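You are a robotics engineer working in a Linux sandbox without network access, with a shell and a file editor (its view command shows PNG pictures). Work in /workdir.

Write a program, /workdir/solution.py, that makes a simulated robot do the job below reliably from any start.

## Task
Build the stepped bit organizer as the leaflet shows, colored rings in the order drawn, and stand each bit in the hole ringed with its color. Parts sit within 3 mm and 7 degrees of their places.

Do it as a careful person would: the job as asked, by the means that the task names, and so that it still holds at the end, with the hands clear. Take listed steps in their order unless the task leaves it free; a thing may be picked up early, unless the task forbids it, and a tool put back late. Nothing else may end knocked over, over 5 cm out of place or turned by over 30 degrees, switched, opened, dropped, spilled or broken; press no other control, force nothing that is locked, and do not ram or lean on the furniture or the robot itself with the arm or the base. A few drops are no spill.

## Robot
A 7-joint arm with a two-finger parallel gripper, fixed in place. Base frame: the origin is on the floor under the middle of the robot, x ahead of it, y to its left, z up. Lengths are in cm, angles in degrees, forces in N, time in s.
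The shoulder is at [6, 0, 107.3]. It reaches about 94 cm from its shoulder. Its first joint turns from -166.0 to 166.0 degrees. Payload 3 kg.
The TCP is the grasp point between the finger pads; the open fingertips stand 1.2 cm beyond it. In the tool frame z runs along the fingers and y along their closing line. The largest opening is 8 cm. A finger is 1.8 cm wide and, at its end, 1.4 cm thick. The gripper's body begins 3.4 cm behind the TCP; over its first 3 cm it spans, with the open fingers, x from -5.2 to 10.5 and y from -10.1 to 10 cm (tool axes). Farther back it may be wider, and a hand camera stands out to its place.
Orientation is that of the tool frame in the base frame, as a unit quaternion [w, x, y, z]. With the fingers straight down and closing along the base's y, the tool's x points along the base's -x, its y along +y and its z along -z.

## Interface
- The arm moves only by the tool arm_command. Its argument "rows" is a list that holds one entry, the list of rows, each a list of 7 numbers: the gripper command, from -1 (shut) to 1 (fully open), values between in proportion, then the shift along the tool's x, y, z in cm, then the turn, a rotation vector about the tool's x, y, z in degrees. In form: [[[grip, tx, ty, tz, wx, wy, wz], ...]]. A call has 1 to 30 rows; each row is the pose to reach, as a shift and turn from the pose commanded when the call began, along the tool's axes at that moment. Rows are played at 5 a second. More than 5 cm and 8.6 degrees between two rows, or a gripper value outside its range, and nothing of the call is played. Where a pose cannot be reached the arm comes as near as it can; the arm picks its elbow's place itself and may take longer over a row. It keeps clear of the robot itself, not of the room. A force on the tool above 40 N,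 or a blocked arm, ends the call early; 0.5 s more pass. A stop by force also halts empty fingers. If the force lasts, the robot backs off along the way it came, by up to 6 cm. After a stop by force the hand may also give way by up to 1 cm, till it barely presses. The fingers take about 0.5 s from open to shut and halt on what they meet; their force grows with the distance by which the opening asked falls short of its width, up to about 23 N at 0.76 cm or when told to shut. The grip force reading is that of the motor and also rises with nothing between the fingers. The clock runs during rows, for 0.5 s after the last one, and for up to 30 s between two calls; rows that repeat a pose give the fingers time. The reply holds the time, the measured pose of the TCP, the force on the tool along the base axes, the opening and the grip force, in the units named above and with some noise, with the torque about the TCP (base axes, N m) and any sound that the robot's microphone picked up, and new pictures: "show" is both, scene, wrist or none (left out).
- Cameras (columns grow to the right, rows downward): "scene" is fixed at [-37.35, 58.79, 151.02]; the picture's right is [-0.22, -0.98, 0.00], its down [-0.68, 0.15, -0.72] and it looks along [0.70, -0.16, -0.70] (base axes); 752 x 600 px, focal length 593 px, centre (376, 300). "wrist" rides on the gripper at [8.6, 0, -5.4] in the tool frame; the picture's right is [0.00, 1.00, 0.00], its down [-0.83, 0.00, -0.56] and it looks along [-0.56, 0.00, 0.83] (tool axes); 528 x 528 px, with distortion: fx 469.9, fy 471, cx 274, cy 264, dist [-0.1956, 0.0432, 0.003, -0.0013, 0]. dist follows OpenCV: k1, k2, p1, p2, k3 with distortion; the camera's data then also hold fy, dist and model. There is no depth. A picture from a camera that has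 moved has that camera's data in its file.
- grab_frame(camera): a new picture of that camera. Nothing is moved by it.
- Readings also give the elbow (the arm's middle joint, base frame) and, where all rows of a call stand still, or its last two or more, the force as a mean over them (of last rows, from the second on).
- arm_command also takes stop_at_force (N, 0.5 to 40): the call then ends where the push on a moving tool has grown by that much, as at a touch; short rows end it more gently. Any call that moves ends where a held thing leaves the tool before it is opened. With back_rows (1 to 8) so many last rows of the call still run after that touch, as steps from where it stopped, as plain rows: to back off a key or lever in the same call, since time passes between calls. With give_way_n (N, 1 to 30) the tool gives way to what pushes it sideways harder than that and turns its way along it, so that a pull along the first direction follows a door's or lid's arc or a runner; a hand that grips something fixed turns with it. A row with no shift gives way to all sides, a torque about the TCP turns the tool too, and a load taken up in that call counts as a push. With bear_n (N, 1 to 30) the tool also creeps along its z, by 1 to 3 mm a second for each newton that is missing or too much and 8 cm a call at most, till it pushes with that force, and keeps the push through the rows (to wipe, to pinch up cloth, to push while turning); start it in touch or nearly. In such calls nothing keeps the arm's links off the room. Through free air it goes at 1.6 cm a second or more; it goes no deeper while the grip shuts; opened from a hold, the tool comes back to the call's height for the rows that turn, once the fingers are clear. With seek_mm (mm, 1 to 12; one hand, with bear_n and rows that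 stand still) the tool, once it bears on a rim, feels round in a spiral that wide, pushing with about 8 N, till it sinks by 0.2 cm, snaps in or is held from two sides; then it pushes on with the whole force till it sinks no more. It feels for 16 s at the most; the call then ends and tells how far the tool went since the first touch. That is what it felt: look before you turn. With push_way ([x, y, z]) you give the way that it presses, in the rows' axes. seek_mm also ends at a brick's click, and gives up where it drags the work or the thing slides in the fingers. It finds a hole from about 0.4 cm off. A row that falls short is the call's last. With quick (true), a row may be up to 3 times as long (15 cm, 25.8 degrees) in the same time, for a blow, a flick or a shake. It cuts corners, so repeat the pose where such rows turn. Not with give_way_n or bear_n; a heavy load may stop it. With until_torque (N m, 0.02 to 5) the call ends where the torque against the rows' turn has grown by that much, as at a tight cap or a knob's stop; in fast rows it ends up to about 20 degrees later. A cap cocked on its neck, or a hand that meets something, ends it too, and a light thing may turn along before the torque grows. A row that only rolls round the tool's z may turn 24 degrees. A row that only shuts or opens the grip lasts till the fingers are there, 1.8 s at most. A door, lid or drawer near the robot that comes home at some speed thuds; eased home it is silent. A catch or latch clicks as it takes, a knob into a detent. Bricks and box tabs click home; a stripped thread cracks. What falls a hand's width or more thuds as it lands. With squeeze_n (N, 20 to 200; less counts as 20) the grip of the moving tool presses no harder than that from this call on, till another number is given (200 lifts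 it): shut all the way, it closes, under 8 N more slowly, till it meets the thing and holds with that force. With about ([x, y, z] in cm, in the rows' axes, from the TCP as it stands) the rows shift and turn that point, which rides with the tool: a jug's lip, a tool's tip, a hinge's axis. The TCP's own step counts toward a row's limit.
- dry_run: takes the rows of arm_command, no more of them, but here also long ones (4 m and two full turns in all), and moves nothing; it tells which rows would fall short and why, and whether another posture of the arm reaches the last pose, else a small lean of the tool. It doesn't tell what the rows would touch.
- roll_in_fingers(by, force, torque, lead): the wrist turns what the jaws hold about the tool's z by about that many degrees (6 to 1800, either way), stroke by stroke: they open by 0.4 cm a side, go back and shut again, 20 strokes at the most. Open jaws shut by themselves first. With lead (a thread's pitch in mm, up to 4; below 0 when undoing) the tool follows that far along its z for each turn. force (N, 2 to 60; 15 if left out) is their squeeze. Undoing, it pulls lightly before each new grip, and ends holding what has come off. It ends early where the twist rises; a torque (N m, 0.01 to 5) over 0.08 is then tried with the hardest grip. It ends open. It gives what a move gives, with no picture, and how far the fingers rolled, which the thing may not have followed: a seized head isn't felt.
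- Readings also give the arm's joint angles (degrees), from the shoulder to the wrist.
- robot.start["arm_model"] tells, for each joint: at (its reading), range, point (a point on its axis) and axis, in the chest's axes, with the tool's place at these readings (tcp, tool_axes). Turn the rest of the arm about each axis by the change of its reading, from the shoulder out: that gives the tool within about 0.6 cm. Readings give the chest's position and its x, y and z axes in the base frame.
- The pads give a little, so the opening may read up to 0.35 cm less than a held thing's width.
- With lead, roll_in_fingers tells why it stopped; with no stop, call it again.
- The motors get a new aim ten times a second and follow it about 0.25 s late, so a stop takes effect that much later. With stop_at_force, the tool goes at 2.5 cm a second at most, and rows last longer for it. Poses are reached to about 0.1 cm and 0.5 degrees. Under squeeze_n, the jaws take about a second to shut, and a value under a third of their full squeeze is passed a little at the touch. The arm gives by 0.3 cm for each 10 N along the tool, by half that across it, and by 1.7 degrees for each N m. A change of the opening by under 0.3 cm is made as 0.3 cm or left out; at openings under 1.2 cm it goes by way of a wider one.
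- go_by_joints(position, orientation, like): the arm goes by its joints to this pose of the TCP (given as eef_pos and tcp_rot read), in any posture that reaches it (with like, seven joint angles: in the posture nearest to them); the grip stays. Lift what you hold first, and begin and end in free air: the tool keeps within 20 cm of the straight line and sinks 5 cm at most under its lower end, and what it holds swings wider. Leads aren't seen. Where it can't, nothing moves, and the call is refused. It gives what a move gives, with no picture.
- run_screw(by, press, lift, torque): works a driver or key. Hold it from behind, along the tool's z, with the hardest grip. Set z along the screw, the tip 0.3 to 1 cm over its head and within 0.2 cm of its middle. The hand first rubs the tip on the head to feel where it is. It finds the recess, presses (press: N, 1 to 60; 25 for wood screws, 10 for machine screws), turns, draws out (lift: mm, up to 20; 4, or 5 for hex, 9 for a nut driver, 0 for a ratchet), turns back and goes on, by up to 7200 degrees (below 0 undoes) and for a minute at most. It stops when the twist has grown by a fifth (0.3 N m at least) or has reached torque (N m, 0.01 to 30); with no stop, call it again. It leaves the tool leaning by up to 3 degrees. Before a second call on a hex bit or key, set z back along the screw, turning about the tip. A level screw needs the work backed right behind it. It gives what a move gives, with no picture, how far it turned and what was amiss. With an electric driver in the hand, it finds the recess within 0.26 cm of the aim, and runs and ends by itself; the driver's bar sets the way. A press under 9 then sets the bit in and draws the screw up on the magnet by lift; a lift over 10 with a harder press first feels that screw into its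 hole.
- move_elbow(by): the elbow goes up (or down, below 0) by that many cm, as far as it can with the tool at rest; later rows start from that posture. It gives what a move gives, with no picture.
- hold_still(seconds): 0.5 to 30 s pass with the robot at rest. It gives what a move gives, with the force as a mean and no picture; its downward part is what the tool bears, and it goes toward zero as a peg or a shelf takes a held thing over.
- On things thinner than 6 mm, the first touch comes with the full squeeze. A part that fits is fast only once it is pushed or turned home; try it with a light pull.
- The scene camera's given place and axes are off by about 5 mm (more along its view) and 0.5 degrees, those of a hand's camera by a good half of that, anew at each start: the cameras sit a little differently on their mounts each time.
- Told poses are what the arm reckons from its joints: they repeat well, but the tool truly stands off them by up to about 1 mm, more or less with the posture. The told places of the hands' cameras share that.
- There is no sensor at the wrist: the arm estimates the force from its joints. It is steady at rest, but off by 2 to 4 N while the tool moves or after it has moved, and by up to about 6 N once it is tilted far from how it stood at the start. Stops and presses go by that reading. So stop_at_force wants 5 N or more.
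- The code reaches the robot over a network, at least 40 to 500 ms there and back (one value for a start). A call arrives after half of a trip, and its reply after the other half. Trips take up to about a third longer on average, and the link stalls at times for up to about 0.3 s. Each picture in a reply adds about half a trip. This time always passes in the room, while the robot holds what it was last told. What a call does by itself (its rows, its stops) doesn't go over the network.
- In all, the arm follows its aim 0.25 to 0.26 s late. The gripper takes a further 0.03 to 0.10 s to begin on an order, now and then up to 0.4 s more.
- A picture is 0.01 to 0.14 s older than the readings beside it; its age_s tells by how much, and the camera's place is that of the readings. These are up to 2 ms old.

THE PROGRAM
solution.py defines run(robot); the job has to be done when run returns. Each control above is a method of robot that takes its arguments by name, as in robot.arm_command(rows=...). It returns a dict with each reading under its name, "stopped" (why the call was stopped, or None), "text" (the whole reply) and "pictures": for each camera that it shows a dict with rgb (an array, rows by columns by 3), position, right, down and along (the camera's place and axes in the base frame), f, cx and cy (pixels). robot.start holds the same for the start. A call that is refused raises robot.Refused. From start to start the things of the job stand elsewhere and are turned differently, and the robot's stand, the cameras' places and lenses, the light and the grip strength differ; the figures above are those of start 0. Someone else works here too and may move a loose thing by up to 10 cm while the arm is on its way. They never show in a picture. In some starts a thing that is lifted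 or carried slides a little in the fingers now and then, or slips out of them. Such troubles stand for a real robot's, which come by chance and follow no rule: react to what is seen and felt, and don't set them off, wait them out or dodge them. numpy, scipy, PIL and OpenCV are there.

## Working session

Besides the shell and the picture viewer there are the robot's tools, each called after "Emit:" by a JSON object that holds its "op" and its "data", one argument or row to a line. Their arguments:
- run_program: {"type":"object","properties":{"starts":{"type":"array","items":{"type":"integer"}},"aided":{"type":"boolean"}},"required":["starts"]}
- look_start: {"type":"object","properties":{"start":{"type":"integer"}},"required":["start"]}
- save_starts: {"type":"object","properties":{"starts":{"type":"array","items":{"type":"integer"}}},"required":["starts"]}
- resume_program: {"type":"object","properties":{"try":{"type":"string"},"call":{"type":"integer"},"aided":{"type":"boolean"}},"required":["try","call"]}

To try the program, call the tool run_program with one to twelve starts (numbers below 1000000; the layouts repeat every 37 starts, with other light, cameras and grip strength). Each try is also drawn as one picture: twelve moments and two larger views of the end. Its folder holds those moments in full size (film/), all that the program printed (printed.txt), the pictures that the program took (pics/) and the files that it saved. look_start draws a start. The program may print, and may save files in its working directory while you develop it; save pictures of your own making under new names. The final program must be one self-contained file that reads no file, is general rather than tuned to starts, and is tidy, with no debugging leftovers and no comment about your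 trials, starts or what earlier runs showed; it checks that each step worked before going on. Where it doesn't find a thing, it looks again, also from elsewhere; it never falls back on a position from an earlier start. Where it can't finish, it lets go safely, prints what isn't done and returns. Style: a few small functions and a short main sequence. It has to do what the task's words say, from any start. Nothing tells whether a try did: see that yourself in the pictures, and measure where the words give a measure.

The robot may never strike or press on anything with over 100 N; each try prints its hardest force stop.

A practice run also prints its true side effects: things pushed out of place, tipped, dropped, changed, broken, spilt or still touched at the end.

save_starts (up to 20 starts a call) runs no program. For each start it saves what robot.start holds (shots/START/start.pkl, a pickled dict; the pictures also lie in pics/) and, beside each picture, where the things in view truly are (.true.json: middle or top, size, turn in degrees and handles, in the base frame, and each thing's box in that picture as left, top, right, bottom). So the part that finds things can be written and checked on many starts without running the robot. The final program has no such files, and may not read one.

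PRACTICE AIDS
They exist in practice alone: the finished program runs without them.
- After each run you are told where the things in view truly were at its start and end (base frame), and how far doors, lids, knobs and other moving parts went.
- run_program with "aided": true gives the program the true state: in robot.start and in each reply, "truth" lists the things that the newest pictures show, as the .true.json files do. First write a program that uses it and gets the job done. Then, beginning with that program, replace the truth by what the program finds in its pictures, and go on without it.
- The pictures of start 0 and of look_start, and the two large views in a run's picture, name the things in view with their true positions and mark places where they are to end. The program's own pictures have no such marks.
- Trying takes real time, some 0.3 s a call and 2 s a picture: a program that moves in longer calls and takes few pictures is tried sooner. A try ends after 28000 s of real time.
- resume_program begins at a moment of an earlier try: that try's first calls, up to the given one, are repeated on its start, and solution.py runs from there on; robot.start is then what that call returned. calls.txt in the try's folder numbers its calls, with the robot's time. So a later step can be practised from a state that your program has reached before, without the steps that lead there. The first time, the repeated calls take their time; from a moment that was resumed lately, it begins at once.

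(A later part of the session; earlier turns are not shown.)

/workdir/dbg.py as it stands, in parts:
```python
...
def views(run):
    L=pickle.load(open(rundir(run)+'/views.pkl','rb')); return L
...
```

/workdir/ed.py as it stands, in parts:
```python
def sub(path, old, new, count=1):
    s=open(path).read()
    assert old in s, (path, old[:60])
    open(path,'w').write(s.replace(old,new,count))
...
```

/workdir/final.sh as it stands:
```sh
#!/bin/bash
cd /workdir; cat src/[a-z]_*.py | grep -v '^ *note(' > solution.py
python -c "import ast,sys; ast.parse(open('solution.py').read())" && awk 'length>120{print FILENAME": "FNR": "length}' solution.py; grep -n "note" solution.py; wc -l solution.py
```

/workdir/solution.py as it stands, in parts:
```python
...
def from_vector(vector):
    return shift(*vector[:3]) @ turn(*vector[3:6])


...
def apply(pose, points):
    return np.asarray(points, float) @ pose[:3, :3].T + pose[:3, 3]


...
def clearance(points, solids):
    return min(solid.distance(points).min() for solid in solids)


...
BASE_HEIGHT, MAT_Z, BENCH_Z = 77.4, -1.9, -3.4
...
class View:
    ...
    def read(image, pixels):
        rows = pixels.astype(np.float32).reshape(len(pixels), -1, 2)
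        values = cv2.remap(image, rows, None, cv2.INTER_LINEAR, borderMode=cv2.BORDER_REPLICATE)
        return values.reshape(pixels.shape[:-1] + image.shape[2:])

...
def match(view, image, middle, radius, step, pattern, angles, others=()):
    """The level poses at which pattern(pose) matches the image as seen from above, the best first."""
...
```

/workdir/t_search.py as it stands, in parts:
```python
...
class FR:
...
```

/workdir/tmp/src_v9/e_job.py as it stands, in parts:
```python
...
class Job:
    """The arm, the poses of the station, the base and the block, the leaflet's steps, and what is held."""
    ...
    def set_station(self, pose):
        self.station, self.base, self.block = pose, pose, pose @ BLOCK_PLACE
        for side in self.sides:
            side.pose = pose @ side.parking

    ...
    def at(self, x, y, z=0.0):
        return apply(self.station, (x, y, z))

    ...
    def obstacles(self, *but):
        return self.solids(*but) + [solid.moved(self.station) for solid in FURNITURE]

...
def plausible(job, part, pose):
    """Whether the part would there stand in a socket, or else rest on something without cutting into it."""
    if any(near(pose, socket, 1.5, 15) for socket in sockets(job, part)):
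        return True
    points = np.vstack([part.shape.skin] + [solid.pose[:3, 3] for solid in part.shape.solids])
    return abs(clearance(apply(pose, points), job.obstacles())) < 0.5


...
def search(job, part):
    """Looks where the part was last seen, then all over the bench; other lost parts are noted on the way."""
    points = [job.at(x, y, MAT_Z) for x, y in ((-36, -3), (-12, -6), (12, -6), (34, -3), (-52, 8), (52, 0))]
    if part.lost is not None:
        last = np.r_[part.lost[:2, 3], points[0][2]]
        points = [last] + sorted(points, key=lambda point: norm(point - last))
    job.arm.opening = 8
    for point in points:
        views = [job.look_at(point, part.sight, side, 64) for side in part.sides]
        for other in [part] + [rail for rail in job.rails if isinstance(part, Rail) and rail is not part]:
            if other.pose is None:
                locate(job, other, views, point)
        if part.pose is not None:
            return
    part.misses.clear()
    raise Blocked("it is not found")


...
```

View /workdir/tmp/m.png

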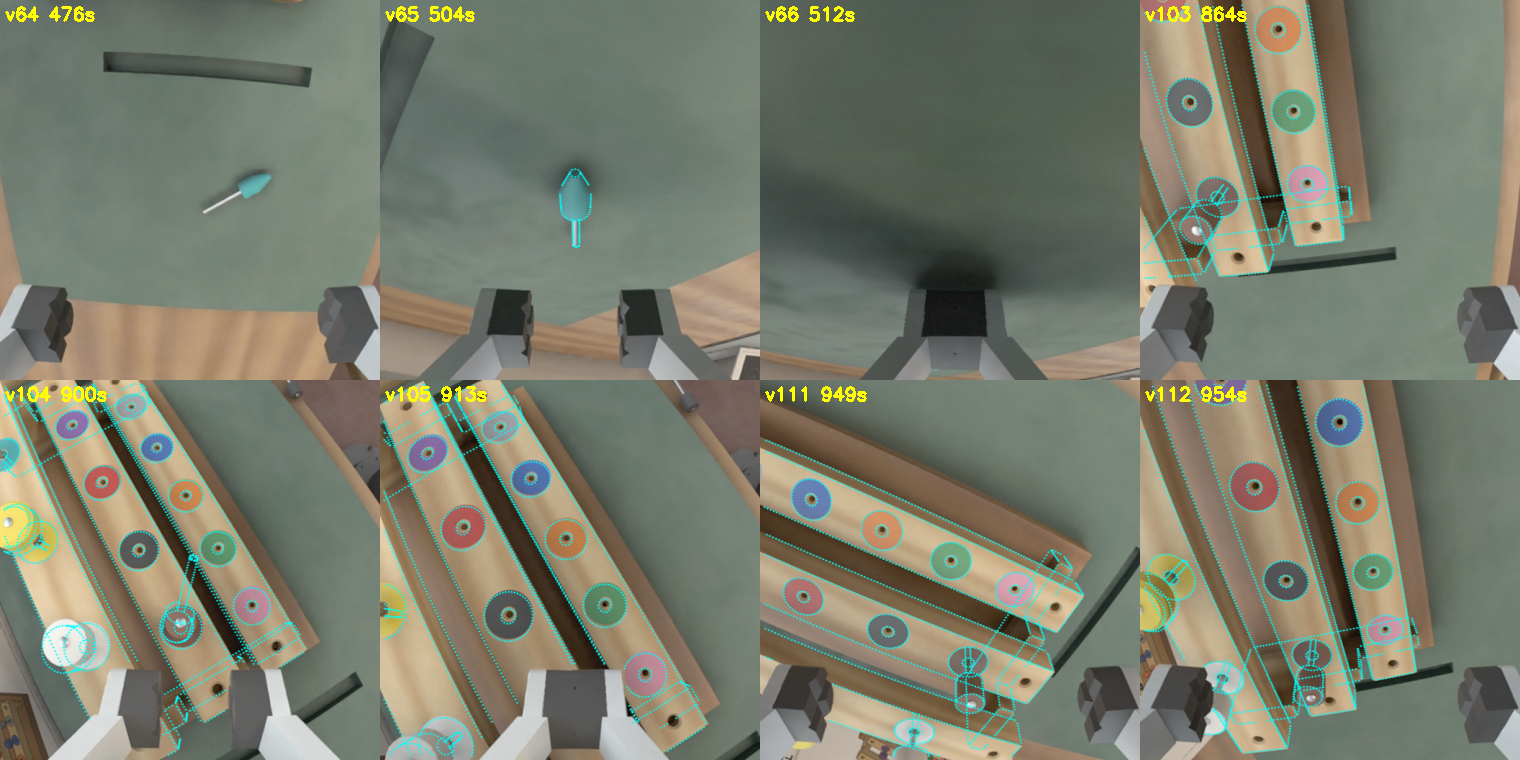

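```bash
cd /workdir && grep -h "pink\|ELBOW" runs/043_start54/notes.txt | grep "SETBACK\|take\|ELBOW" | cut -c1-230; echo; grep -h "brown\|ELBOW" runs/041_start44/notes.txt | grep "SETBACK\|take\|ELBOW" | cut -c1-230; echo; grep -h "fell short" runs/04[13]_*/notes.txt | cut -c1-200; grep -n "def lift_elbow" -A12 src/d_arm.py
```

```text
22s v3 ELBOW [68.9, 32.9, -30.5, 96.0, 22.0, 56.7, 76.3] 6.40 [ 0.01 -0.07  0.03 -0.2  -0.01 -0.2 ]
737s v123 ELBOW [40.6, 37.0, -16.1, 87.0, 15.2, 65.7, 22.0] 3.47 [-0.02 -0.02 -0.02  0.18  0.08 -0.23]
875s v136 SETBACK install pink bit no grip reaches it [  12.32   -2.47   11.05  -31.43 -116.9   -17.94] J [ 18  47 -11  85  71  78  49] sag 3.45
1052s v159 ELBOW [77.0, 36.4, -20.3, 106.5, 17.4, 43.0, 69.6] 5.47 [-0.01  0.06 -0.04  0.09 -0.21  0.08]
1112s v168 ELBOW [-46.3, 62.6, 67.3, 129.3, -163.8, 37.3, -72.6] 26.39 [-0.02 -0.03  0.03  0.11  0.08 -0.24]
1139s v171 ELBOW [8.1, 38.8, 15.5, 95.0, -13.4, 48.2, -15.9] 3.90 [ 0.04  0.01 -0.09 -0.05  0.09 -0.06]
1297s v189 SETBACK install pink bit no grip reaches it [  14.01   -7.45    7.54  -28.67 -105.26  -19.8 ] J [ 0 50  5 88 66 81 42] sag 0.87
1304s v190 SETBACK make_room pink bit no bit can be moved out of its way [  14.01   -7.45    7.55  -28.67 -105.26  -19.8 ] J [ 0 50  5 88 66 81 42] sag 0.87
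1570s v238 take pink bit [  29.98   -0.5     2.69 -122.94  122.91    7.73] 3.00 0.80 [-8.74 -4.55  1.61 -0.28  0.28 90.1 ] J [ 10  57   1  64   5  52 -37] sag 0.04

438s v64 ELBOW [45.4, 30.3, 17.4, 117.6, -13.1, 33.8, -120.8] 4.44 [-0.04 -0.    0.04  0.18  0.13  0.16]
507s v73 SETBACK install brown bit no grip reaches it [  12.14    4.68   13.57   -0.23 -120.26    0.2 ] J [ 25  65 -23  51  67 108  49] sag 2.31
664s v96 ELBOW [38.7, 33.4, 26.5, 113.9, -23.3, 41.5, -84.3] 7.11 [-0.02 -0.05 -0.   -0.11 -0.1   0.1 ]
743s v106 take brown bit [  30.05    5.04    2.7   127.08 -127.09    0.33] 2.90 0.00 [-7.76  0.09  4.   -0.   -0.   89.97] J [ 29  61 -24  60  24  64 -39] sag 4.28
1188s v164 ELBOW [65.1, 25.3, -29.7, 117.0, 18.6, 43.7, -20.8] 6.04 [0.04 0.03 0.04 0.13 0.13 0.15]
1312s v181 ELBOW [21.2, 41.7, -15.4, 79.4, 15.4, 68.3, 22.8] 3.26 [-0.02  0.03 -0.07  0.28 -0.11  0.03]

989s v149 STOP the arm fell short [1.1, 3.8, -1.8]
989s v149 SETBACK install blue bit the arm fell short [-28.19  -1.73   2.56 113.59 -87.04  49.94] J [ 62  81 -11  27   9 120  -4] sag 0.20
991s v150 STOP the arm fell short [1.0, 1.1, -0.4]
991s v150 SETBACK free_hand the arm fell short [-28.17  -1.82   2.67 113.41 -86.9   49.98] J [ 62  79  -9  30   7 119  -4] sag 0.35
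992s v151 STOP the arm fell short [2.8, 1.7, -2.5]
992s v151 SETBACK free_hand the arm fell short [-28.15  -1.75   2.78 113.41 -86.9   49.98] J [ 62  79  -9  30   7 119  -4] sag 0.35
987s v139 STOP the arm fell short [-0.2, -2.2, -1.8]
987s v139 SETBACK install blue bit the arm fell short [  2.99  -9.4   11.5  -95.59 -72.57 -69.34] J [  35   24    6  127 -164   44  -11] sag 2.15
123:    def lift_elbow(self):
124-        """Over many moves the elbow creeps to one side, which costs reach."""
125-        if self.sag > 9:
126-            with suppress(self.robot.Refused):
127-                self.reply = self.robot.move_elbow(by=40)
128-            note("ELBOW", self.reply["joint angles"], self.sag, inv(self.aim) @ self.pose)
129-
130-    def look(self):
131-        """A picture from the hand, once it has settled; the pose read then also corrects the aim."""
132-        self.reply = self.robot.arm_command(rows=[[self.row(self.aim, self.opening)] * 2], show="wrist")
133-        view = View(self.reply["pictures"]["wrist"]).mount_on(self.reply["eef_pos"], self.mount, self.gap)
134-        share = 0.3 if near(self.aim, view.hand, 0.2, 0.7) else 1.0
135-        self.aim = self.aim @ from_vector(share * to_vector(inv(self.aim) @ view.hand))
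```

```bash
cd /workdir && grep -n "def plausible" -A8 src/e_job.py && grep -n "points = \[job.at" src/e_job.py && python3 - <<'E'
from ed import *
sub('src/e_job.py','''    points = np.vstack([part.shape.skin] + [solid.pose[:3, 3] for solid in part.shape.solids])
    return abs(clearance(apply(pose, points), job.obstacles())) < 0.5
''','''    points = apply(pose, np.vstack([part.shape.skin] + [solid.pose[:3, 3] for solid in part.shape.solids]))
    supports = job.obstacles(*(bit.shape for bit in job.bits if bit.done))
    return clearance(points, job.obstacles()) > -0.5 and clearance(points - (0, 0, 0.5), supports) < 0
''')
sub('src/e_job.py','''    points = [job.at(x, y, MAT_Z) for x, y in ((-36, -3), (-12, -6), (12, -6), (34, -3), (-52, 8), (52, 0))]
''','''    spots = (-36, -3), (-12, -6), (12, -6), (34, -3), (-52, 8), (52, 0), (-18, -17), (18, -17)
    points = [job.at(x, y, MAT_Z) for x, y in spots]
''')
E
./build.sh; cp tmp/solution_039.py solution.py
cat > t_plaus.py <<'E'
"""Poses accepted by earlier searches that the present plausibility test would turn down."""
from t_search import *
import re,os
sol.note=lambda *a:None
n=0
for run in sorted(glob.glob('runs/0[234]*')):
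    if not os.path.exists(run+'/views.pkl') or not os.path.exists(run+'/notes.txt') or int(run[5:8])<27: continue
    L=views(run); lines=open(run+'/notes.txt').read().split('\n')
    for i,l in enumerate(lines):
        m=re.match(r'\d+s v(\d+) locate ([a-z ]+) ([\d.]+) \[([^\]]*)\]',l)
        if not m: continue
        k=int(m.group(1)); j=Job(FR(0)); d=L[min(k+1,len(L)-1)]; j.set_station(d['station'])
        for p in j.parts:
            p.pose=d['poses'][p.name]; p.done=p.pose is not None and norm((p.pose-j.base@p.goal)[:3,3])<0.8
        part=[p for p in j.parts if p.name==m.group(2)][0]; part.pose=None; part.done=False
        pose=j.station@from_vector(np.array(m.group(4).split(),float))
        pts=apply(pose,np.vstack([part.shape.skin]+[s.pose[:3,3] for s in part.shape.solids]))
        was=abs(clearance(pts,j.obstacles()))<0.5; n+=1
        if was and not plausible(j,part,pose):
            nxt=next((x for x in lines[i+1:] if part.name in x),'')
            print(run,l[:95],'->',' '.join(nxt.split()[2:])[:50])
print(n,'checked')
E
python3 t_plaus.py
```

```text
233:def plausible(job, part, pose):
234-    """Whether the part would there stand in a socket, or else rest on something without cutting into it."""
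235-    if any(near(pose, socket, 1.5, 15) for socket in sockets(job, part)):
236-        return True
237-    points = np.vstack([part.shape.skin] + [solid.pose[:3, 3] for solid in part.shape.solids])
238-    return abs(clearance(apply(pose, points), job.obstacles())) < 0.5
239-
240-
241-def locate(job, part, views, point):
258:    points = [job.at(x, y, MAT_Z) for x, y in ((-36, -3), (-12, -6), (12, -6), (34, -3), (-52, 8), (52, 0))]
runs/027_start53 646s v84 locate black bit 0.49 [  -6.01   -2.     12.14  -25.95 -143.51  -31.16] -> inspect black bit 0.17 [ 0.15 -0.12 0.03 -0.09 -0.
runs/041_start46 1059s v143 locate black bit 0.43 [  -7.08   -0.82   10.54  -80.02 -115.12   -7.42] -> inspect black bit 0.16 [ 0.07 -0.03 0.02 0.15 -0.4
runs/041_start46 1168s v155 locate black bit 0.44 [  -7.15   -0.74   10.46  -79.88 -115.08   -7.13] -> inspect black bit 0.14 [ 0.01 -0.02 0. 0.02 -0.09 
runs/041_start46 1276s v167 locate black bit 0.45 [  -7.13   -0.75   10.47  -79.94 -115.04   -7.44] -> inspect black bit 0.18 [-0.1 0.09 -0.02 0.14 0.38 
runs/041_start46 2411s v291 locate black bit 0.46 [  -7.15   -0.8    10.45  -79.75 -114.89   -7.32] -> inspect black bit 0.19 [-0.17 -0.2 -0.03 -0.67 0.5
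runs/043_start53 864s v103 locate black bit 0.50 [  -6.     -2.02   12.19  -25.98 -143.32  -31.7 ] -> inspect black bit 0.26 [ 0.13 -0.05 0.06 -0.19 -0.
475 checked
```

```bash
cd /workdir && ./final.sh && diff tmp/solution_039.py solution.py; md5sum solution.py
```

```text
1126:    """Looks where the part was last seen, then all over the bench; other lost parts are noted on the way."""
1532 solution.py
417,418c417,420
<         self.grips += [Grip(head @ FINGERS_DOWN @ turn(y=pitch) @ shift(z=-back), width, 5 + 4 * back)
<                        for pitch in (60, 66, 72) for back in (0.35, 0.6, 0.8, 0.95, 1.07)]
---
>         cramped = [*product((60, 66, 72), [0], (0.35, 0.6, 0.8, 0.95, 1.07)),
>                    *product((0, 12, 24), (0, 0.3, -0.3), (0.8, 1.0))]
>         self.grips += [Grip(head @ FINGERS_DOWN @ turn(y=pitch) @ shift(aside, 0, -back), width, 5 + 4 * back)
>                        for pitch, aside, back in cramped]
421,431c423,435
<         """Grips from above and all round on a fallen bit; the jaws straddle whatever of it lies between them."""
<         head, skin = apply(self.pose, (0, 0, HEAD_MIDDLE)), apply(self.pose, self.shape.skin)
<         for heading, pitch, aside, depth in product(bearing(station[:, 0]) + np.arange(0, 360, 15),
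<                                                     (0, 15, -15, 30, -30, 45), (0, 0.5, -0.5), (0.5, 0.3, 0.12)):
<             hand = shift(*head) @ turn(z=heading) @ shift(aside) @ turn(y=pitch) @ FINGERS_DOWN
<             hand[2, 3] += head[2] - depth - apply(hand, FINGER_SKIN)[:, 2].min()
<             x, y, z = apply(inv(hand), skin).T
<             between = y[(np.abs(x) < 1.2) & (z < 1.5)]
<             pose = inv(self.pose) @ hand @ shift(y=(between.min() + between.max()) / 2)
<             skew = abs(np.sin(2 * np.arcsin(np.clip(pose[2, 1], -1, 1))))
<             yield Grip(pose, np.ptp(between), 3 * skew + np.ptp(between) / 4 + 3 * abs(aside) - 6 * depth, pose)
---
>         """Grips from above and all round on a fallen bit, with its head or its shank at some spot of the pads.
>         The jaws straddle whatever of it lies between them."""
>         bites = [(HEAD_MIDDLE, aside, ahead) for aside in (0, 0.5, -0.5) for ahead in (0.7, 0.9, 1.08)]
>         bites += [(along, 0, ahead) for along in (1.8, 0.8) for ahead in (0.7, 0.95)]
>         for heading, pitch in product(bearing(station[:, 0]) + np.arange(0, 360, 15), (0, 15, -15, 30, -30, 45)):
>             attitude = inv(shift(*-self.pose[:3, 3]) @ self.pose) @ turn(z=heading) @ turn(y=pitch) @ FINGERS_DOWN
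>             skew = abs(np.sin(2 * np.arcsin(np.clip(attitude[2, 1], -1, 1))))
>             for along, aside, ahead in bites if abs(attitude[2, 1]) < 0.3 else bites[:9]:
>                 hand = shift(z=along) @ attitude @ shift(aside, 0, -ahead)
>                 x, y, z = apply(inv(hand), self.shape.skin).T
>                 between = y[(np.abs(x) < 1.2) & (z < 1.5)]
>                 pose, width = hand @ shift(y=(between.min() + between.max()) / 2), np.ptp(between)
>                 yield Grip(pose, width, 3 * (skew + abs(aside)) + 2 * max(width, 2.4) + 6 * ahead - 1.5 * along, pose)
1102,1103c1106,1108
<     points = np.vstack([part.shape.skin] + [solid.pose[:3, 3] for solid in part.shape.solids])
<     return abs(clearance(apply(pose, points), job.obstacles())) < 0.5
---
>     points = apply(pose, np.vstack([part.shape.skin] + [solid.pose[:3, 3] for solid in part.shape.solids]))
>     supports = job.obstacles(*(bit.shape for bit in job.bits if bit.done))
>     return clearance(points, job.obstacles()) > -0.5 and clearance(points - (0, 0, 0.5), supports) < 0
1122c1127,1128
<     points = [job.at(x, y, MAT_Z) for x, y in ((-36, -3), (-12, -6), (12, -6), (34, -3), (-52, 8), (52, 0))]
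---
>     spots = (-36, -3), (-12, -6), (12, -6), (34, -3), (-52, 8), (52, 0), (-18, -17), (18, -17)
>     points = [job.at(x, y, MAT_Z) for x, y in spots]
1185a1192,1196
> def shuts_freely(hand, width, obstacles, margin):
>     """Whether the jaws would catch nothing else if they lost the part."""
>     return all(is_clear(apply(hand, finger_skin(opening)), obstacles, margin) for opening in np.arange(0, width, 2))
> 
> 
1206,1207c1217,1219
<                     for place in islice(berths(job, part, grip, places), 1):
<                         yield Plan(grip, opening, pose, place)
---
>                     if not grip.is_makeshift or shuts_freely(pose @ grip.pose, grip.width, obstacles, margin):
>                         for place in islice(berths(job, part, grip, places), 1):
>                             yield Plan(grip, opening, pose, place)
1265,1267c1277,1281
<     arm, skin = job.arm, apply(pose, job.held.shape.skin)
<     if not all(is_clear(skin + (0, 0, height), job.solids(), -0.1) for height in (2, 3.5)):
<         arm.feel(shift(*2.5 * pose[:3, 2]) @ arm.aim, 8)
---
>     arm, skin, solids = job.arm, apply(pose, job.held.shape.skin), job.solids()
>     if not all(is_clear(skin + (0, 0, height), solids, -0.1) for height in (2, 3.5)):
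>         ways = [np.r_[way[:2], max(way[2], 0)] * 2.5 for way in (pose[:3, 2], -pose[:3, 2], -arm.aim[:3, 2])]
>         way = max(ways, key=lambda way: sum(clearance(skin + way + (0, 0, z), solids) for z in (0, 2, 3.5)))
>         arm.feel(shift(*way) @ arm.aim, 8)
978d698ddf1b48dbc66c4b32405787ff  solution.py
```

Emit:
{"op": "run_program", "data": {
  "starts": [183,184,185,186,187,188,189,190,191,192,193,194]
}}

```text
start 183: the program ran to its end; ended at 646 s after 352 calls; force stops 0; side effects: none; picture: runs/044_start183/film.png
truly, at the start (base frame, cm): stepped side middle [44.6, 59.5, 78.6], turned -45.0 degrees; stepped side middle [70.8, 33.3, 78.6], turned -45.0 degrees; pink cone stone middle [80.6, 26.9, 78.7], turned -45.0 degrees; green barrel stone middle [76.4, 15.6, 78.5], turned -45.0 degrees; orange bullet stone middle [81.0, 34.3, 78.7], turned -45.0 degrees; blue wheel stone middle [69.3, 22.7, 78.1], turned -45.0 degrees; grey cup stone middle [80.3, 19.5, 78.3], turned -45.0 degrees; five hole rail middle [36.1, 68.0, 76.5], turned 45.0 degrees; brown coarse drum middle [84.5, 30.8, 78.4], turned -45.0 degrees; black fine drum middle [73.2, 26.6, 78.3], turned -45.0 degrees; red flap sander middle [84.2, 23.4, 78.1], turned -45.0 degrees; purple abrasive buff middle [72.8, 19.1, 78.2], turned -45.0 degrees; four hole rail middle [31.7, 72.4, 76.5], turned 45.0 degrees; white felt bob middle [77.1, 30.5, 78.3], turned -45.0 degrees; yellow cotton mop middle [88.0, 27.3, 78.2], turned -45.0 degrees; teal rubber point middle [76.7, 23.0, 78.8], turned -45.0 degrees
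truly, at the end (base frame, cm): stepped side middle [51.5, 57.0, 80.4], turned -45.0 degrees; stepped side middle [68.3, 40.1, 80.4], turned -45.0 degrees; pink cone stone middle [50.4, 51.5, 81.8], turned -45.0 degrees; green barrel stone middle [53.5, 48.4, 81.6], turned -45.0 degrees; orange bullet stone middle [56.6, 45.3, 81.8], turned -46.0 degrees; blue wheel stone middle [59.7, 42.2, 81.1], turned -45.0 degrees; grey cup stone middle [62.9, 39.0, 81.4], turned -45.0 degrees; five hole rail middle [56.6, 45.3, 79.6], turned -45.0 degrees; brown coarse drum middle [54.4, 54.0, 83.9], turned -30.0 degrees; black fine drum middle [58.0, 50.4, 83.8], turned -45.0 degrees; red flap sander middle [61.7, 46.7, 83.6], turned -31.0 degrees; purple abrasive buff middle [65.4, 43.1, 83.7], turned -46.0 degrees; four hole rail middle [59.9, 48.6, 82.0], turned -45.0 degrees; white felt bob middle [58.6, 56.4, 86.1], turned -45.0 degrees; yellow cotton mop middle [63.2, 51.8, 86.0], turned -91.0 degrees; teal rubber point middle [67.5, 47.3, 86.7], turned -45.0 degrees
The organizer is built and filled.

start 184: the program ran to its end; ended at 584 s after 337 calls; force stops 0; side effects: none; picture: runs/044_start184/film.png
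truly, at the start (base frame, cm): stepped side middle [26.9, 55.9, 78.6], turned -45.0 degrees; stepped side middle [53.1, 29.8, 78.6], turned -45.0 degrees; pink cone stone middle [62.9, 23.4, 78.7], turned -45.0 degrees; green barrel stone middle [58.7, 12.1, 78.5], turned -45.0 degrees; orange bullet stone middle [63.3, 30.8, 78.7], turned -45.0 degrees; blue wheel stone middle [51.6, 19.1, 78.1], turned -45.0 degrees; grey cup stone middle [62.6, 16.0, 78.3], turned -45.0 degrees; five hole rail middle [8.1, 76.7, 75.0], turned 53.0 degrees; brown coarse drum middle [66.8, 27.3, 78.4], turned -45.0 degrees; black fine drum middle [55.5, 23.0, 78.3], turned -45.0 degrees; red flap sander middle [66.5, 19.8, 78.1], turned -45.0 degrees; purple abrasive buff middle [55.2, 15.6, 78.2], turned -45.0 degrees; four hole rail middle [16.6, 69.5, 76.5], turned 48.0 degrees; white felt bob middle [59.4, 26.9, 78.3], turned -45.0 degrees; yellow cotton mop middle [70.4, 23.7, 78.2], turned -45.0 degrees; teal rubber point middle [59.0, 19.5, 78.8], turned -45.0 degrees
truly, at the end (base frame, cm): stepped side middle [33.8, 53.5, 80.4], turned -45.0 degrees; stepped side middle [50.6, 36.6, 80.4], turned -45.0 degrees; pink cone stone middle [32.7, 48.0, 81.8], turned -45.0 degrees; green barrel stone middle [35.9, 44.9, 81.6], turned -45.0 degrees; orange bullet stone middle [38.8, 41.8, 81.8], turned -45.0 degrees; blue wheel stone middle [42.0, 38.7, 81.1], turned -45.0 degrees; grey cup stone middle [45.1, 35.5, 81.4], turned -46.0 degrees; five hole rail middle [38.9, 41.8, 79.6], turned -45.0 degrees; brown coarse drum middle [36.7, 50.6, 83.9], turned -45.0 degrees; black fine drum middle [40.3, 46.9, 83.8], turned -45.0 degrees; red flap sander middle [44.1,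 43.1, 83.6], turned -45.0 degrees; purple abrasive buff middle [47.7, 39.4, 83.7], turned -46.0 degrees; four hole rail middle [42.2, 45.0, 82.0], turned -45.0 degrees; white felt bob middle [41.0, 52.8, 86.1], turned -45.0 degrees; yellow cotton mop middle [45.5, 48.3, 86.0], turned -45.0 degrees; teal rubber point middle [50.0, 43.8, 86.7], turned -45.0 degrees
The organizer is built and filled.

start 185: the program ran to its end; ended at 693 s after 335 calls; force stops 0; side effects: none; picture: runs/044_start185/film.png
truly, at the start (base frame, cm): stepped side middle [30.5, 59.5, 78.6], turned -45.0 degrees; stepped side middle [56.6, 33.3, 78.6], turned -45.0 degrees; pink cone stone middle [66.5, 26.9, 78.7], turned -45.0 degrees; green barrel stone middle [62.2, 15.6, 78.5], turned -45.0 degrees; orange bullet stone middle [66.8, 34.3, 78.7], turned -45.0 degrees; blue wheel stone middle [55.2, 22.7, 78.1], turned -45.0 degrees; grey cup stone middle [66.1, 19.5, 78.3], turned -45.0 degrees; five hole rail middle [18.2, 69.2, 76.5], turned 45.0 degrees; brown coarse drum middle [70.4, 30.8, 78.4], turned -45.0 degrees; black fine drum middle [59.0, 26.6, 78.3], turned -45.0 degrees; red flap sander middle [70.0, 23.4, 78.1], turned -45.0 degrees; purple abrasive buff middle [58.7, 19.1, 78.2], turned -45.0 degrees; four hole rail middle [9.5, 74.7, 75.0], turned 42.0 degrees; white felt bob middle [62.9, 30.4, 78.3], turned -45.0 degrees; yellow cotton mop middle [73.9, 27.3, 78.2], turned -45.0 degrees; teal rubber point middle [62.6, 23.0, 78.8], turned -45.0 degrees
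truly, at the end (base frame, cm): stepped side middle [37.4, 57.0, 80.4], turned -45.0 degrees; stepped side middle [54.2, 40.1, 80.4], turned -45.0 degrees; pink cone stone middle [36.2, 51.5, 81.8], turned -45.0 degrees; green barrel stone middle [39.4, 48.4, 81.6], turned -45.0 degrees; orange bullet stone middle [42.5, 45.2, 81.8], turned -45.0 degrees; blue wheel stone middle [45.6, 42.2, 81.1], turned -45.0 degrees; grey cup stone middle [48.8, 39.1, 81.4], turned -42.0 degrees; five hole rail middle [42.5, 45.3, 79.6], turned -45.0 degrees; brown coarse drum middle [40.3, 54.1, 83.9], turned -45.0 degrees; black fine drum middle [44.0, 50.4, 83.8], turned -45.0 degrees; red flap sander middle [47.6, 46.7, 83.6], turned -45.0 degrees; purple abrasive buff middle [51.3, 43.0, 83.7], turned -45.0 degrees; four hole rail middle [45.8, 48.6, 82.0], turned -45.0 degrees; white felt bob middle [44.5, 56.3, 86.1], turned -45.0 degrees; yellow cotton mop middle [49.0, 51.7, 86.0], turned -45.0 degrees; teal rubber point middle [53.5, 47.2, 86.7], turned -45.0 degrees
The organizer is built and filled.

start 186: the program ran to its end; ended at 704 s after 345 calls; force stops 0; side effects: none; picture: runs/044_start186/film.png
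truly, at the start (base frame, cm): stepped side middle [41.1, 55.9, 78.6], turned -45.0 degrees; stepped side middle [67.2, 29.8, 78.6], turned -45.0 degrees; pink cone stone middle [77.1, 23.4, 78.7], turned -45.0 degrees; green barrel stone middle [72.8, 12.1, 78.5], turned -45.0 degrees; orange bullet stone middle [77.4, 30.8, 78.7], turned -45.0 degrees; blue wheel stone middle [65.8, 19.1, 78.1], turned -45.0 degrees; grey cup stone middle [76.7, 16.0, 78.3], turned -45.0 degrees; five hole rail middle [32.6, 64.4, 76.5], turned 45.0 degrees; brown coarse drum middle [81.0, 27.3, 78.4], turned -45.0 degrees; black fine drum middle [69.7, 23.0, 78.3], turned -45.0 degrees; red flap sander middle [80.6, 19.8, 78.1], turned -45.0 degrees; purple abrasive buff middle [69.3, 15.6, 78.2], turned -45.0 degrees; four hole rail middle [27.7, 76.7, 76.1], turned -169.0 degrees; white felt bob middle [73.5, 26.9, 78.3], turned -45.0 degrees; yellow cotton mop middle [84.5, 23.7, 78.2], turned -45.0 degrees; teal rubber point middle [73.2, 19.5, 78.8], turned -45.0 degrees
truly, at the end (base frame, cm): stepped side middle [47.9, 53.6, 80.4], turned -45.0 degrees; stepped side middle [64.8, 36.8, 80.4], turned -45.0 degrees; pink cone stone middle [47.0, 48.1, 81.8], turned -21.0 degrees; green barrel stone middle [50.0, 44.9, 81.6], turned -45.0 degrees; orange bullet stone middle [53.1, 41.8, 81.8], turned -44.0 degrees; blue wheel stone middle [56.2, 38.7, 81.1], turned -72.0 degrees; grey cup stone middle [59.2, 35.7, 81.4], turned -45.0 degrees; five hole rail middle [53.1, 41.9, 79.6], turned -45.0 degrees; brown coarse drum middle [50.8, 50.6, 83.9], turned -45.0 degrees; black fine drum middle [54.5, 46.9, 83.8], turned -45.0 degrees; red flap sander middle [58.2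, 43.3, 83.6], turned -45.0 degrees; purple abrasive buff middle [61.8, 39.7, 83.7], turned -45.0 degrees; four hole rail middle [56.3, 45.2, 82.0], turned -45.0 degrees; white felt bob middle [55.1, 52.9, 86.1], turned -56.0 degrees; yellow cotton mop middle [59.6, 48.3, 86.0], turned -30.0 degrees; teal rubber point middle [64.1, 43.9, 86.7], turned -45.0 degrees
The organizer is built and filled.

start 187: the program ran to its end; ended at 731 s after 389 calls; force stops 0; side effects: none; picture: runs/044_start187/film.png
truly, at the start (base frame, cm): stepped side middle [37.5, 52.4, 78.6], turned -45.0 degrees; stepped side middle [63.7, 26.2, 78.6], turned -45.0 degrees; pink cone stone middle [73.5, 19.8, 78.7], turned -45.0 degrees; green barrel stone middle [69.3, 8.5, 78.5], turned -45.0 degrees; orange bullet stone middle [73.9, 27.3, 78.7], turned -45.0 degrees; blue wheel stone middle [62.2, 15.6, 78.1], turned -45.0 degrees; grey cup stone middle [73.2, 12.4, 78.3], turned -45.0 degrees; five hole rail middle [29.1, 60.9, 76.5], turned 45.0 degrees; brown coarse drum middle [77.4, 23.7, 78.4], turned -45.0 degrees; black fine drum middle [66.1, 19.5, 78.3], turned -45.0 degrees; red flap sander middle [77.1, 16.3, 78.1], turned -45.0 degrees; purple abrasive buff middle [65.8, 12.1, 78.2], turned -45.0 degrees; four hole rail middle [20.3, 73.4, 76.0], turned -89.0 degrees; white felt bob middle [70.0, 23.4, 78.3], turned -45.0 degrees; yellow cotton mop middle [81.0, 20.2, 78.2], turned -45.0 degrees; teal rubber point middle [69.6, 15.9, 78.8], turned -45.0 degrees
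truly, at the end (base frame, cm): stepped side middle [44.4, 49.9, 80.4], turned -45.0 degrees; stepped side middle [61.2, 33.1, 80.4], turned -45.0 degrees; pink cone stone middle [43.4, 44.4, 81.8], turned -45.0 degrees; green barrel stone middle [46.4, 41.4, 81.6], turned -45.0 degrees; orange bullet stone middle [49.5, 38.3, 81.8], turned -46.0 degrees; blue wheel stone middle [52.6, 35.1, 81.1], turned -45.0 degrees; grey cup stone middle [55.7, 32.0, 81.4], turned -45.0 degrees; five hole rail middle [49.5, 38.2, 79.6], turned -45.0 degrees; brown coarse drum middle [47.3, 46.9, 83.9], turned -45.0 degrees; black fine drum middle [50.9, 43.3, 83.8], turned -45.0 degrees; red flap sander middle [54.6, 39.6, 83.6], turned -45.0 degrees; purple abrasive buff middle [58.3, 35.9, 83.7], turned -48.0 degrees; four hole rail middle [52.8, 41.5, 82.0], turned -45.0 degrees; white felt bob middle [51.5, 49.3, 86.1], turned -70.0 degrees; yellow cotton mop middle [56.0, 44.7, 86.0], turned -44.0 degrees; teal rubber point middle [60.6, 40.2, 86.7], turned -45.0 degrees
install five hole rail: stopped in row 5: the held thing left the tool; the commanded pose is now the measured one
install three hole rail: stopped in row 5: the held thing left the tool; the commanded pose is now the measured one
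The organizer is built and filled.

start 188: the program ran to its end; ended at 785 s after 376 calls; force stops 0; side effects: none; picture: runs/044_start188/film.png
truly, at the start (base frame, cm): stepped side middle [44.6, 59.5, 78.6], turned -45.0 degrees; stepped side middle [70.8, 33.3, 78.6], turned -45.0 degrees; pink cone stone middle [80.6, 26.9, 78.7], turned -45.0 degrees; green barrel stone middle [76.4, 15.6, 78.5], turned -45.0 degrees; orange bullet stone middle [81.0, 34.3, 78.7], turned -45.0 degrees; blue wheel stone middle [69.3, 22.7, 78.1], turned -45.0 degrees; grey cup stone middle [80.3, 19.5, 78.3], turned -45.0 degrees; five hole rail middle [27.6, 79.6, 75.0], turned -149.0 degrees; brown coarse drum middle [84.5, 30.8, 78.4], turned -45.0 degrees; black fine drum middle [73.2, 26.6, 78.3], turned -45.0 degrees; red flap sander middle [84.2, 23.4, 78.1], turned -45.0 degrees; purple abrasive buff middle [72.8, 19.1, 78.2], turned -45.0 degrees; four hole rail middle [31.7, 72.4, 76.5], turned 45.0 degrees; white felt bob middle [77.1, 30.4, 78.3], turned -45.0 degrees; yellow cotton mop middle [88.0, 27.3, 78.2], turned -45.0 degrees; teal rubber point middle [76.7, 23.0, 78.8], turned -45.0 degrees
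truly, at the end (base frame, cm): stepped side middle [51.5, 57.1, 80.4], turned -45.0 degrees; stepped side middle [68.3, 40.2, 80.4], turned -45.0 degrees; pink cone stone middle [50.4, 51.6, 81.8], turned -45.0 degrees; green barrel stone middle [53.6, 48.5, 81.6], turned -36.0 degrees; orange bullet stone middle [56.7, 45.4, 81.8], turned -45.0 degrees; blue wheel stone middle [59.8, 42.2, 81.1], turned -45.0 degrees; grey cup stone middle [62.9, 39.2, 81.4], turned -45.0 degrees; five hole rail middle [56.7, 45.4, 79.6], turned -45.0 degrees; brown coarse drum middle [54.4, 54.1, 83.9], turned -31.0 degrees; black fine drum middle [58.1, 50.4, 83.8], turned -46.0 degrees; red flap sander middle [61.8, 46.7, 83.6], turned -35.0 degrees; purple abrasive buff middle [65.4, 43.1, 83.7], turned -45.0 degrees; four hole rail middle [59.9, 48.6, 82.0], turned -45.0 degrees; white felt bob middle [58.7, 56.4, 86.1], turned -45.0 degrees; yellow cotton mop middle [63.2, 51.8, 86.0], turned -90.0 degrees; teal rubber point middle [67.7, 47.3, 86.7], turned -45.0 degrees
install green bit: stopped in row 6: the held thing left the tool; the commanded pose is now the measured one
The organizer is built and filled.

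start 189: the program ran to its end; ended at 611 s after 337 calls; force stops 0; side effects: none; picture: runs/044_start189/film.png
truly, at the start (base frame, cm): stepped side middle [34.0, 63.0, 78.6], turned -45.0 degrees; stepped side middle [60.2, 36.8, 78.6], turned -45.0 degrees; pink cone stone middle [70.0, 30.5, 78.7], turned -45.0 degrees; green barrel stone middle [65.8, 19.1, 78.5], turned -45.0 degrees; orange bullet stone middle [70.3, 37.9, 78.7], turned -45.0 degrees; blue wheel stone middle [58.7, 26.2, 78.1], turned -45.0 degrees; grey cup stone middle [69.6, 23.0, 78.3], turned -45.0 degrees; five hole rail middle [28.0, 73.0, 76.5], turned 43.0 degrees; brown coarse drum middle [73.9, 34.3, 78.4], turned -45.0 degrees; black fine drum middle [62.6, 30.1, 78.3], turned -45.0 degrees; red flap sander middle [73.5, 26.9, 78.1], turned -45.0 degrees; purple abrasive buff middle [62.2, 22.7, 78.2], turned -45.0 degrees; four hole rail middle [27.8, 82.0, 76.5], turned -134.0 degrees; white felt bob middle [66.5, 34.0, 78.3], turned -45.0 degrees; yellow cotton mop middle [77.4, 30.8, 78.2], turned -45.0 degrees; teal rubber point middle [66.1, 26.6, 78.8], turned -45.0 degrees
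truly, at the end (base frame, cm): stepped side middle [40.9, 60.5, 80.4], turned -45.0 degrees; stepped side middle [57.8, 43.7, 80.4], turned -45.0 degrees; pink cone stone middle [39.9, 55.1, 81.8], turned -45.0 degrees; green barrel stone middle [43.0, 52.0, 81.6], turned -45.0 degrees; orange bullet stone middle [46.1, 48.8, 81.8], turned -45.0 degrees; blue wheel stone middle [49.2, 45.8, 81.1], turned -45.0 degrees; grey cup stone middle [52.3, 42.6, 81.4], turned -45.0 degrees; five hole rail middle [46.1, 48.9, 79.6], turned -45.0 degrees; brown coarse drum middle [43.8, 57.6, 83.9], turned -45.0 degrees; black fine drum middle [47.5, 54.0, 83.8], turned -44.0 degrees; red flap sander middle [51.2, 50.2, 83.6], turned -45.0 degrees; purple abrasive buff middle [54.9, 46.6, 83.7], turned -45.0 degrees; four hole rail middle [49.4, 52.1, 82.0], turned -45.0 degrees; white felt bob middle [48.0, 59.9, 86.1], turned -45.0 degrees; yellow cotton mop middle [52.6, 55.4, 86.0], turned -45.0 degrees; teal rubber point middle [57.1, 50.9, 86.7], turned -45.0 degrees
The organizer is built and filled.

start 190: the program ran to its end; ended at 745 s after 380 calls; force stops 0; side effects: none; picture: runs/044_start190/film.png
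truly, at the start (base frame, cm): stepped side middle [68.6, 10.5, 78.6], turned -90.0 degrees; stepped side middle [68.6, -26.5, 78.6], turned -90.0 degrees; pink cone stone middle [71.0, -37.9, 78.7], turned -90.0 degrees; green barrel stone middle [60.0, -42.9, 78.5], turned -90.0 degrees; orange bullet stone middle [76.5, -32.9, 78.7], turned -90.0 degrees; blue wheel stone middle [60.1, -32.9, 78.1], turned -90.0 degrees; grey cup stone middle [65.6, -42.9, 78.3], turned -90.0 degrees; five hole rail middle [68.6, 22.5, 76.5], turned 0.0 degrees; brown coarse drum middle [76.5, -37.9, 78.4], turned -90.0 degrees; black fine drum middle [65.5, -32.9, 78.3], turned -90.0 degrees; red flap sander middle [71.1, -42.9, 78.1], turned -90.0 degrees; purple abrasive buff middle [60.1, -37.9, 78.2], turned -90.0 degrees; four hole rail middle [73.7, 33.8, 75.7], turned -180.0 degrees; white felt bob middle [71.0, -32.9, 78.3], turned -90.0 degrees; yellow cotton mop middle [76.6, -42.9, 78.2], turned -90.0 degrees; teal rubber point middle [65.5, -37.9, 78.8], turned -90.0 degrees
truly, at the end (base frame, cm): stepped side middle [71.7, 3.9, 80.4], turned -90.0 degrees; stepped side middle [71.7, -19.9, 80.4], turned -90.0 degrees; pink cone stone middle [67.0, 0.8, 81.8], turned -90.0 degrees; green barrel stone middle [67.1, -3.6, 81.6], turned -90.0 degrees; orange bullet stone middle [67.1, -8.1, 81.8], turned -90.0 degrees; blue wheel stone middle [67.0, -12.4, 81.1], turned -102.0 degrees; grey cup stone middle [67.0, -16.8, 81.4], turned -90.0 degrees; five hole rail middle [67.1, -8.0, 79.6], turned -90.0 degrees; brown coarse drum middle [71.6, -0.2, 83.9], turned -90.0 degrees; black fine drum middle [71.6, -5.4, 83.8], turned -90.0 degrees; red flap sander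 middle [71.6, -10.6, 83.6], turned -90.0 degrees; purple abrasive buff middle [71.7, -15.8, 83.7], turned -90.0 degrees; four hole rail middle [71.6, -8.0, 82.0], turned -90.0 degrees; white felt bob middle [76.3, -1.6, 86.1], turned -89.0 degrees; yellow cotton mop middle [76.2, -8.0, 86.0], turned -91.0 degrees; teal rubber point middle [76.2, -14.4, 86.7], turned -90.0 degrees
install three hole rail: it is not where it was
The organizer is built and filled.

start 191: the program ran to its end; ended at 610 s after 341 calls; force stops 0; side effects: none; picture: runs/044_start191/film.png
truly, at the start (base frame, cm): stepped side middle [44.6, 45.3, 78.6], turned -45.0 degrees; stepped side middle [70.8, 19.2, 78.6], turned -45.0 degrees; pink cone stone middle [80.6, 12.8, 78.7], turned -45.0 degrees; green barrel stone middle [76.4, 1.5, 78.5], turned -45.0 degrees; orange bullet stone middle [81.0, 20.2, 78.7], turned -45.0 degrees; blue wheel stone middle [69.3, 8.5, 78.1], turned -45.0 degrees; grey cup stone middle [80.3, 5.3, 78.3], turned -45.0 degrees; five hole rail middle [36.1, 53.8, 76.5], turned 45.0 degrees; brown coarse drum middle [84.5, 16.7, 78.4], turned -45.0 degrees; black fine drum middle [73.2, 12.4, 78.3], turned -45.0 degrees; red flap sander middle [84.2, 9.2, 78.1], turned -45.0 degrees; purple abrasive buff middle [72.8, 5.0, 78.2], turned -45.0 degrees; four hole rail middle [23.1, 61.9, 75.0], turned 42.0 degrees; white felt bob middle [77.1, 16.3, 78.3], turned -45.0 degrees; yellow cotton mop middle [88.0, 13.1, 78.2], turned -45.0 degrees; teal rubber point middle [76.7, 8.9, 78.8], turned -45.0 degrees
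truly, at the end (base frame, cm): stepped side middle [51.5, 42.9, 80.4], turned -45.0 degrees; stepped side middle [68.3, 26.0, 80.4], turned -45.0 degrees; pink cone stone middle [50.4, 37.4, 81.8], turned -45.0 degrees; green barrel stone middle [53.5, 34.2, 81.6], turned -45.0 degrees; orange bullet stone middle [56.6, 31.2, 81.8], turned -45.0 degrees; blue wheel stone middle [59.7, 28.1, 81.1], turned -45.0 degrees; grey cup stone middle [62.8, 25.0, 81.4], turned -45.0 degrees; five hole rail middle [56.6, 31.2, 79.6], turned -45.0 degrees; brown coarse drum middle [54.3, 40.0, 83.9], turned -45.0 degrees; black fine drum middle [58.1, 36.3, 83.8], turned -45.0 degrees; red flap sander middle [61.7, 32.7, 83.6], turned -44.0 degrees; purple abrasive buff middle [65.4, 29.0, 83.7], turned -45.0 degrees; four hole rail middle [59.9, 34.5, 82.0], turned -45.0 degrees; white felt bob middle [58.6, 42.2, 86.1], turned -45.0 degrees; yellow cotton mop middle [63.2, 37.7, 86.0], turned -31.0 degrees; teal rubber point middle [67.7, 33.2, 86.7], turned -45.0 degrees
The organizer is built and filled.

start 192: the program ran to its end; ended at 634 s after 356 calls; force stops 0; side effects: none; picture: runs/044_start192/film.png
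truly, at the start (base frame, cm): stepped side middle [41.1, 48.9, 78.6], turned -45.0 degrees; stepped side middle [67.2, 22.7, 78.6], turned -45.0 degrees; pink cone stone middle [77.1, 16.3, 78.7], turned -45.0 degrees; green barrel stone middle [72.8, 5.0, 78.5], turned -45.0 degrees; orange bullet stone middle [77.4, 23.7, 78.7], turned -45.0 degrees; blue wheel stone middle [65.8, 12.1, 78.1], turned -45.0 degrees; grey cup stone middle [76.7, 8.9, 78.3], turned -45.0 degrees; five hole rail middle [32.6, 57.3, 76.5], turned 45.0 degrees; brown coarse drum middle [81.0, 20.2, 78.4], turned -45.0 degrees; black fine drum middle [69.6, 16.0, 78.3], turned -45.0 degrees; red flap sander middle [80.6, 12.8, 78.1], turned -45.0 degrees; purple abrasive buff middle [69.3, 8.5, 78.2], turned -45.0 degrees; four hole rail middle [25.4, 69.2, 75.7], turned -145.0 degrees; white felt bob middle [73.5, 19.8, 78.3], turned -45.0 degrees; yellow cotton mop middle [84.5, 16.7, 78.2], turned -45.0 degrees; teal rubber point middle [73.2, 12.4, 78.8], turned -45.0 degrees
truly, at the end (base frame, cm): stepped side middle [47.9, 46.3, 80.4], turned -45.0 degrees; stepped side middle [64.7, 29.5, 80.4], turned -45.0 degrees; pink cone stone middle [46.8, 40.8, 81.8], turned -45.0 degrees; green barrel stone middle [50.0, 37.8, 81.6], turned -45.0 degrees; orange bullet stone middle [53.0, 34.6, 81.8], turned -44.0 degrees; blue wheel stone middle [56.2, 31.6, 81.1], turned -45.0 degrees; grey cup stone middle [59.3, 28.4, 81.4], turned -46.0 degrees; five hole rail middle [53.1, 34.7, 79.6], turned -45.0 degrees; brown coarse drum middle [50.8, 43.4, 83.9], turned -45.0 degrees; black fine drum middle [54.4, 39.8, 83.8], turned -45.0 degrees; red flap sander middle [58.1,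 36.1, 83.6], turned -44.0 degrees; purple abrasive buff middle [61.8, 32.4, 83.7], turned -45.0 degrees; four hole rail middle [56.3, 37.9, 82.0], turned -45.0 degrees; white felt bob middle [55.0, 45.7, 86.1], turned -45.0 degrees; yellow cotton mop middle [59.5, 41.2, 86.0], turned -45.0 degrees; teal rubber point middle [64.1, 36.6, 86.7], turned -45.0 degrees
The organizer is built and filled.

start 193: the program ran to its end; ended at 624 s after 373 calls; force stops 0; side effects: none; picture: runs/044_start193/film.png
truly, at the start (base frame, cm): stepped side middle [34.0, 55.9, 78.6], turned -45.0 degrees; stepped side middle [60.2, 29.8, 78.6], turned -45.0 degrees; pink cone stone middle [70.0, 23.4, 78.7], turned -45.0 degrees; green barrel stone middle [65.8, 12.1, 78.5], turned -45.0 degrees; orange bullet stone middle [70.4, 30.8, 78.7], turned -45.0 degrees; blue wheel stone middle [58.7, 19.1, 78.1], turned -45.0 degrees; grey cup stone middle [69.7, 16.0, 78.3], turned -45.0 degrees; five hole rail middle [28.1, 72.3, 76.5], turned 45.0 degrees; brown coarse drum middle [73.9, 27.3, 78.4], turned -45.0 degrees; black fine drum middle [62.6, 23.0, 78.3], turned -45.0 degrees; red flap sander middle [73.5, 19.8, 78.1], turned -45.0 degrees; purple abrasive buff middle [62.2, 15.6, 78.2], turned -45.0 degrees; four hole rail middle [16.6, 72.6, 75.0], turned -134.0 degrees; white felt bob middle [66.5, 26.9, 78.3], turned -45.0 degrees; yellow cotton mop middle [77.4, 23.7, 78.2], turned -45.0 degrees; teal rubber point middle [66.1, 19.5, 78.8], turned -45.0 degrees
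truly, at the end (base frame, cm): stepped side middle [40.9, 53.5, 80.4], turned -45.0 degrees; stepped side middle [57.6, 36.6, 80.4], turned -45.0 degrees; pink cone stone middle [39.8, 48.1, 81.8], turned -45.0 degrees; green barrel stone middle [42.9, 45.0, 81.6], turned -45.0 degrees; orange bullet stone middle [45.9, 41.8, 81.8], turned -45.0 degrees; blue wheel stone middle [49.1, 38.7, 81.1], turned -45.0 degrees; grey cup stone middle [52.1, 35.6, 81.4], turned -45.0 degrees; five hole rail middle [46.0, 41.8, 79.6], turned -45.0 degrees; brown coarse drum middle [43.9, 50.6, 83.9], turned -46.0 degrees; black fine drum middle [47.4, 46.8, 83.8], turned -45.0 degrees; red flap sander middle [51.1, 43.2, 83.6], turned -45.0 degrees; purple abrasive buff middle [54.7, 39.5, 83.7], turned -45.0 degrees; four hole rail middle [49.3, 45.1, 82.0], turned -45.0 degrees; white felt bob middle [48.0, 52.9, 86.1], turned -45.0 degrees; yellow cotton mop middle [52.5, 48.2, 86.0], turned -45.0 degrees; teal rubber point middle [57.0, 43.8, 86.7], turned -45.0 degrees
The organizer is built and filled.

start 194: the program ran to its end; ended at 665 s after 363 calls; force stops 0; side effects: none; picture: runs/044_start194/film.png
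truly, at the start (base frame, cm): stepped side middle [41.1, 63.0, 78.6], turned -45.0 degrees; stepped side middle [67.2, 36.8, 78.6], turned -45.0 degrees; pink cone stone middle [77.1, 30.5, 78.7], turned -45.0 degrees; green barrel stone middle [72.8, 19.1, 78.5], turned -45.0 degrees; orange bullet stone middle [77.4, 37.9, 78.7], turned -45.0 degrees; blue wheel stone middle [65.8, 26.2, 78.1], turned -45.0 degrees; grey cup stone middle [76.7, 23.0, 78.3], turned -45.0 degrees; five hole rail middle [32.6, 71.5, 76.5], turned 45.0 degrees; brown coarse drum middle [81.0, 34.3, 78.4], turned -45.0 degrees; black fine drum middle [69.6, 30.1, 78.3], turned -45.0 degrees; red flap sander middle [80.6, 26.9, 78.1], turned -45.0 degrees; purple abrasive buff middle [69.3, 22.7, 78.2], turned -45.0 degrees; four hole rail middle [22.7, 84.4, 76.0], turned -37.0 degrees; white felt bob middle [73.5, 34.0, 78.3], turned -45.0 degrees; yellow cotton mop middle [84.5, 30.8, 78.2], turned -45.0 degrees; teal rubber point middle [73.2, 26.6, 78.8], turned -45.0 degrees
truly, at the end (base frame, cm): stepped side middle [47.9, 60.5, 80.4], turned -45.0 degrees; stepped side middle [64.8, 43.7, 80.4], turned -45.0 degrees; pink cone stone middle [46.8, 55.0, 81.8], turned -45.0 degrees; green barrel stone middle [50.0, 51.9, 81.6], turned -45.0 degrees; orange bullet stone middle [53.1, 48.8, 81.8], turned -44.0 degrees; blue wheel stone middle [56.2, 45.7, 81.1], turned -45.0 degrees; grey cup stone middle [59.3, 42.6, 81.4], turned -45.0 degrees; five hole rail middle [53.1, 48.8, 79.6], turned -45.0 degrees; brown coarse drum middle [50.8, 57.6, 83.9], turned -45.0 degrees; black fine drum middle [54.6, 53.9, 83.8], turned -45.0 degrees; red flap sander middle [58.2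, 50.2, 83.6], turned -45.0 degrees; purple abrasive buff middle [61.9, 46.6, 83.7], turned -45.0 degrees; four hole rail middle [56.3, 52.1, 82.0], turned -45.0 degrees; white felt bob middle [55.1, 59.8, 86.1], turned -45.0 degrees; yellow cotton mop middle [59.5, 55.3, 86.0], turned -31.0 degrees; teal rubber point middle [64.1, 50.8, 86.7], turned -45.0 degrees
The organizer is built and filled.
```

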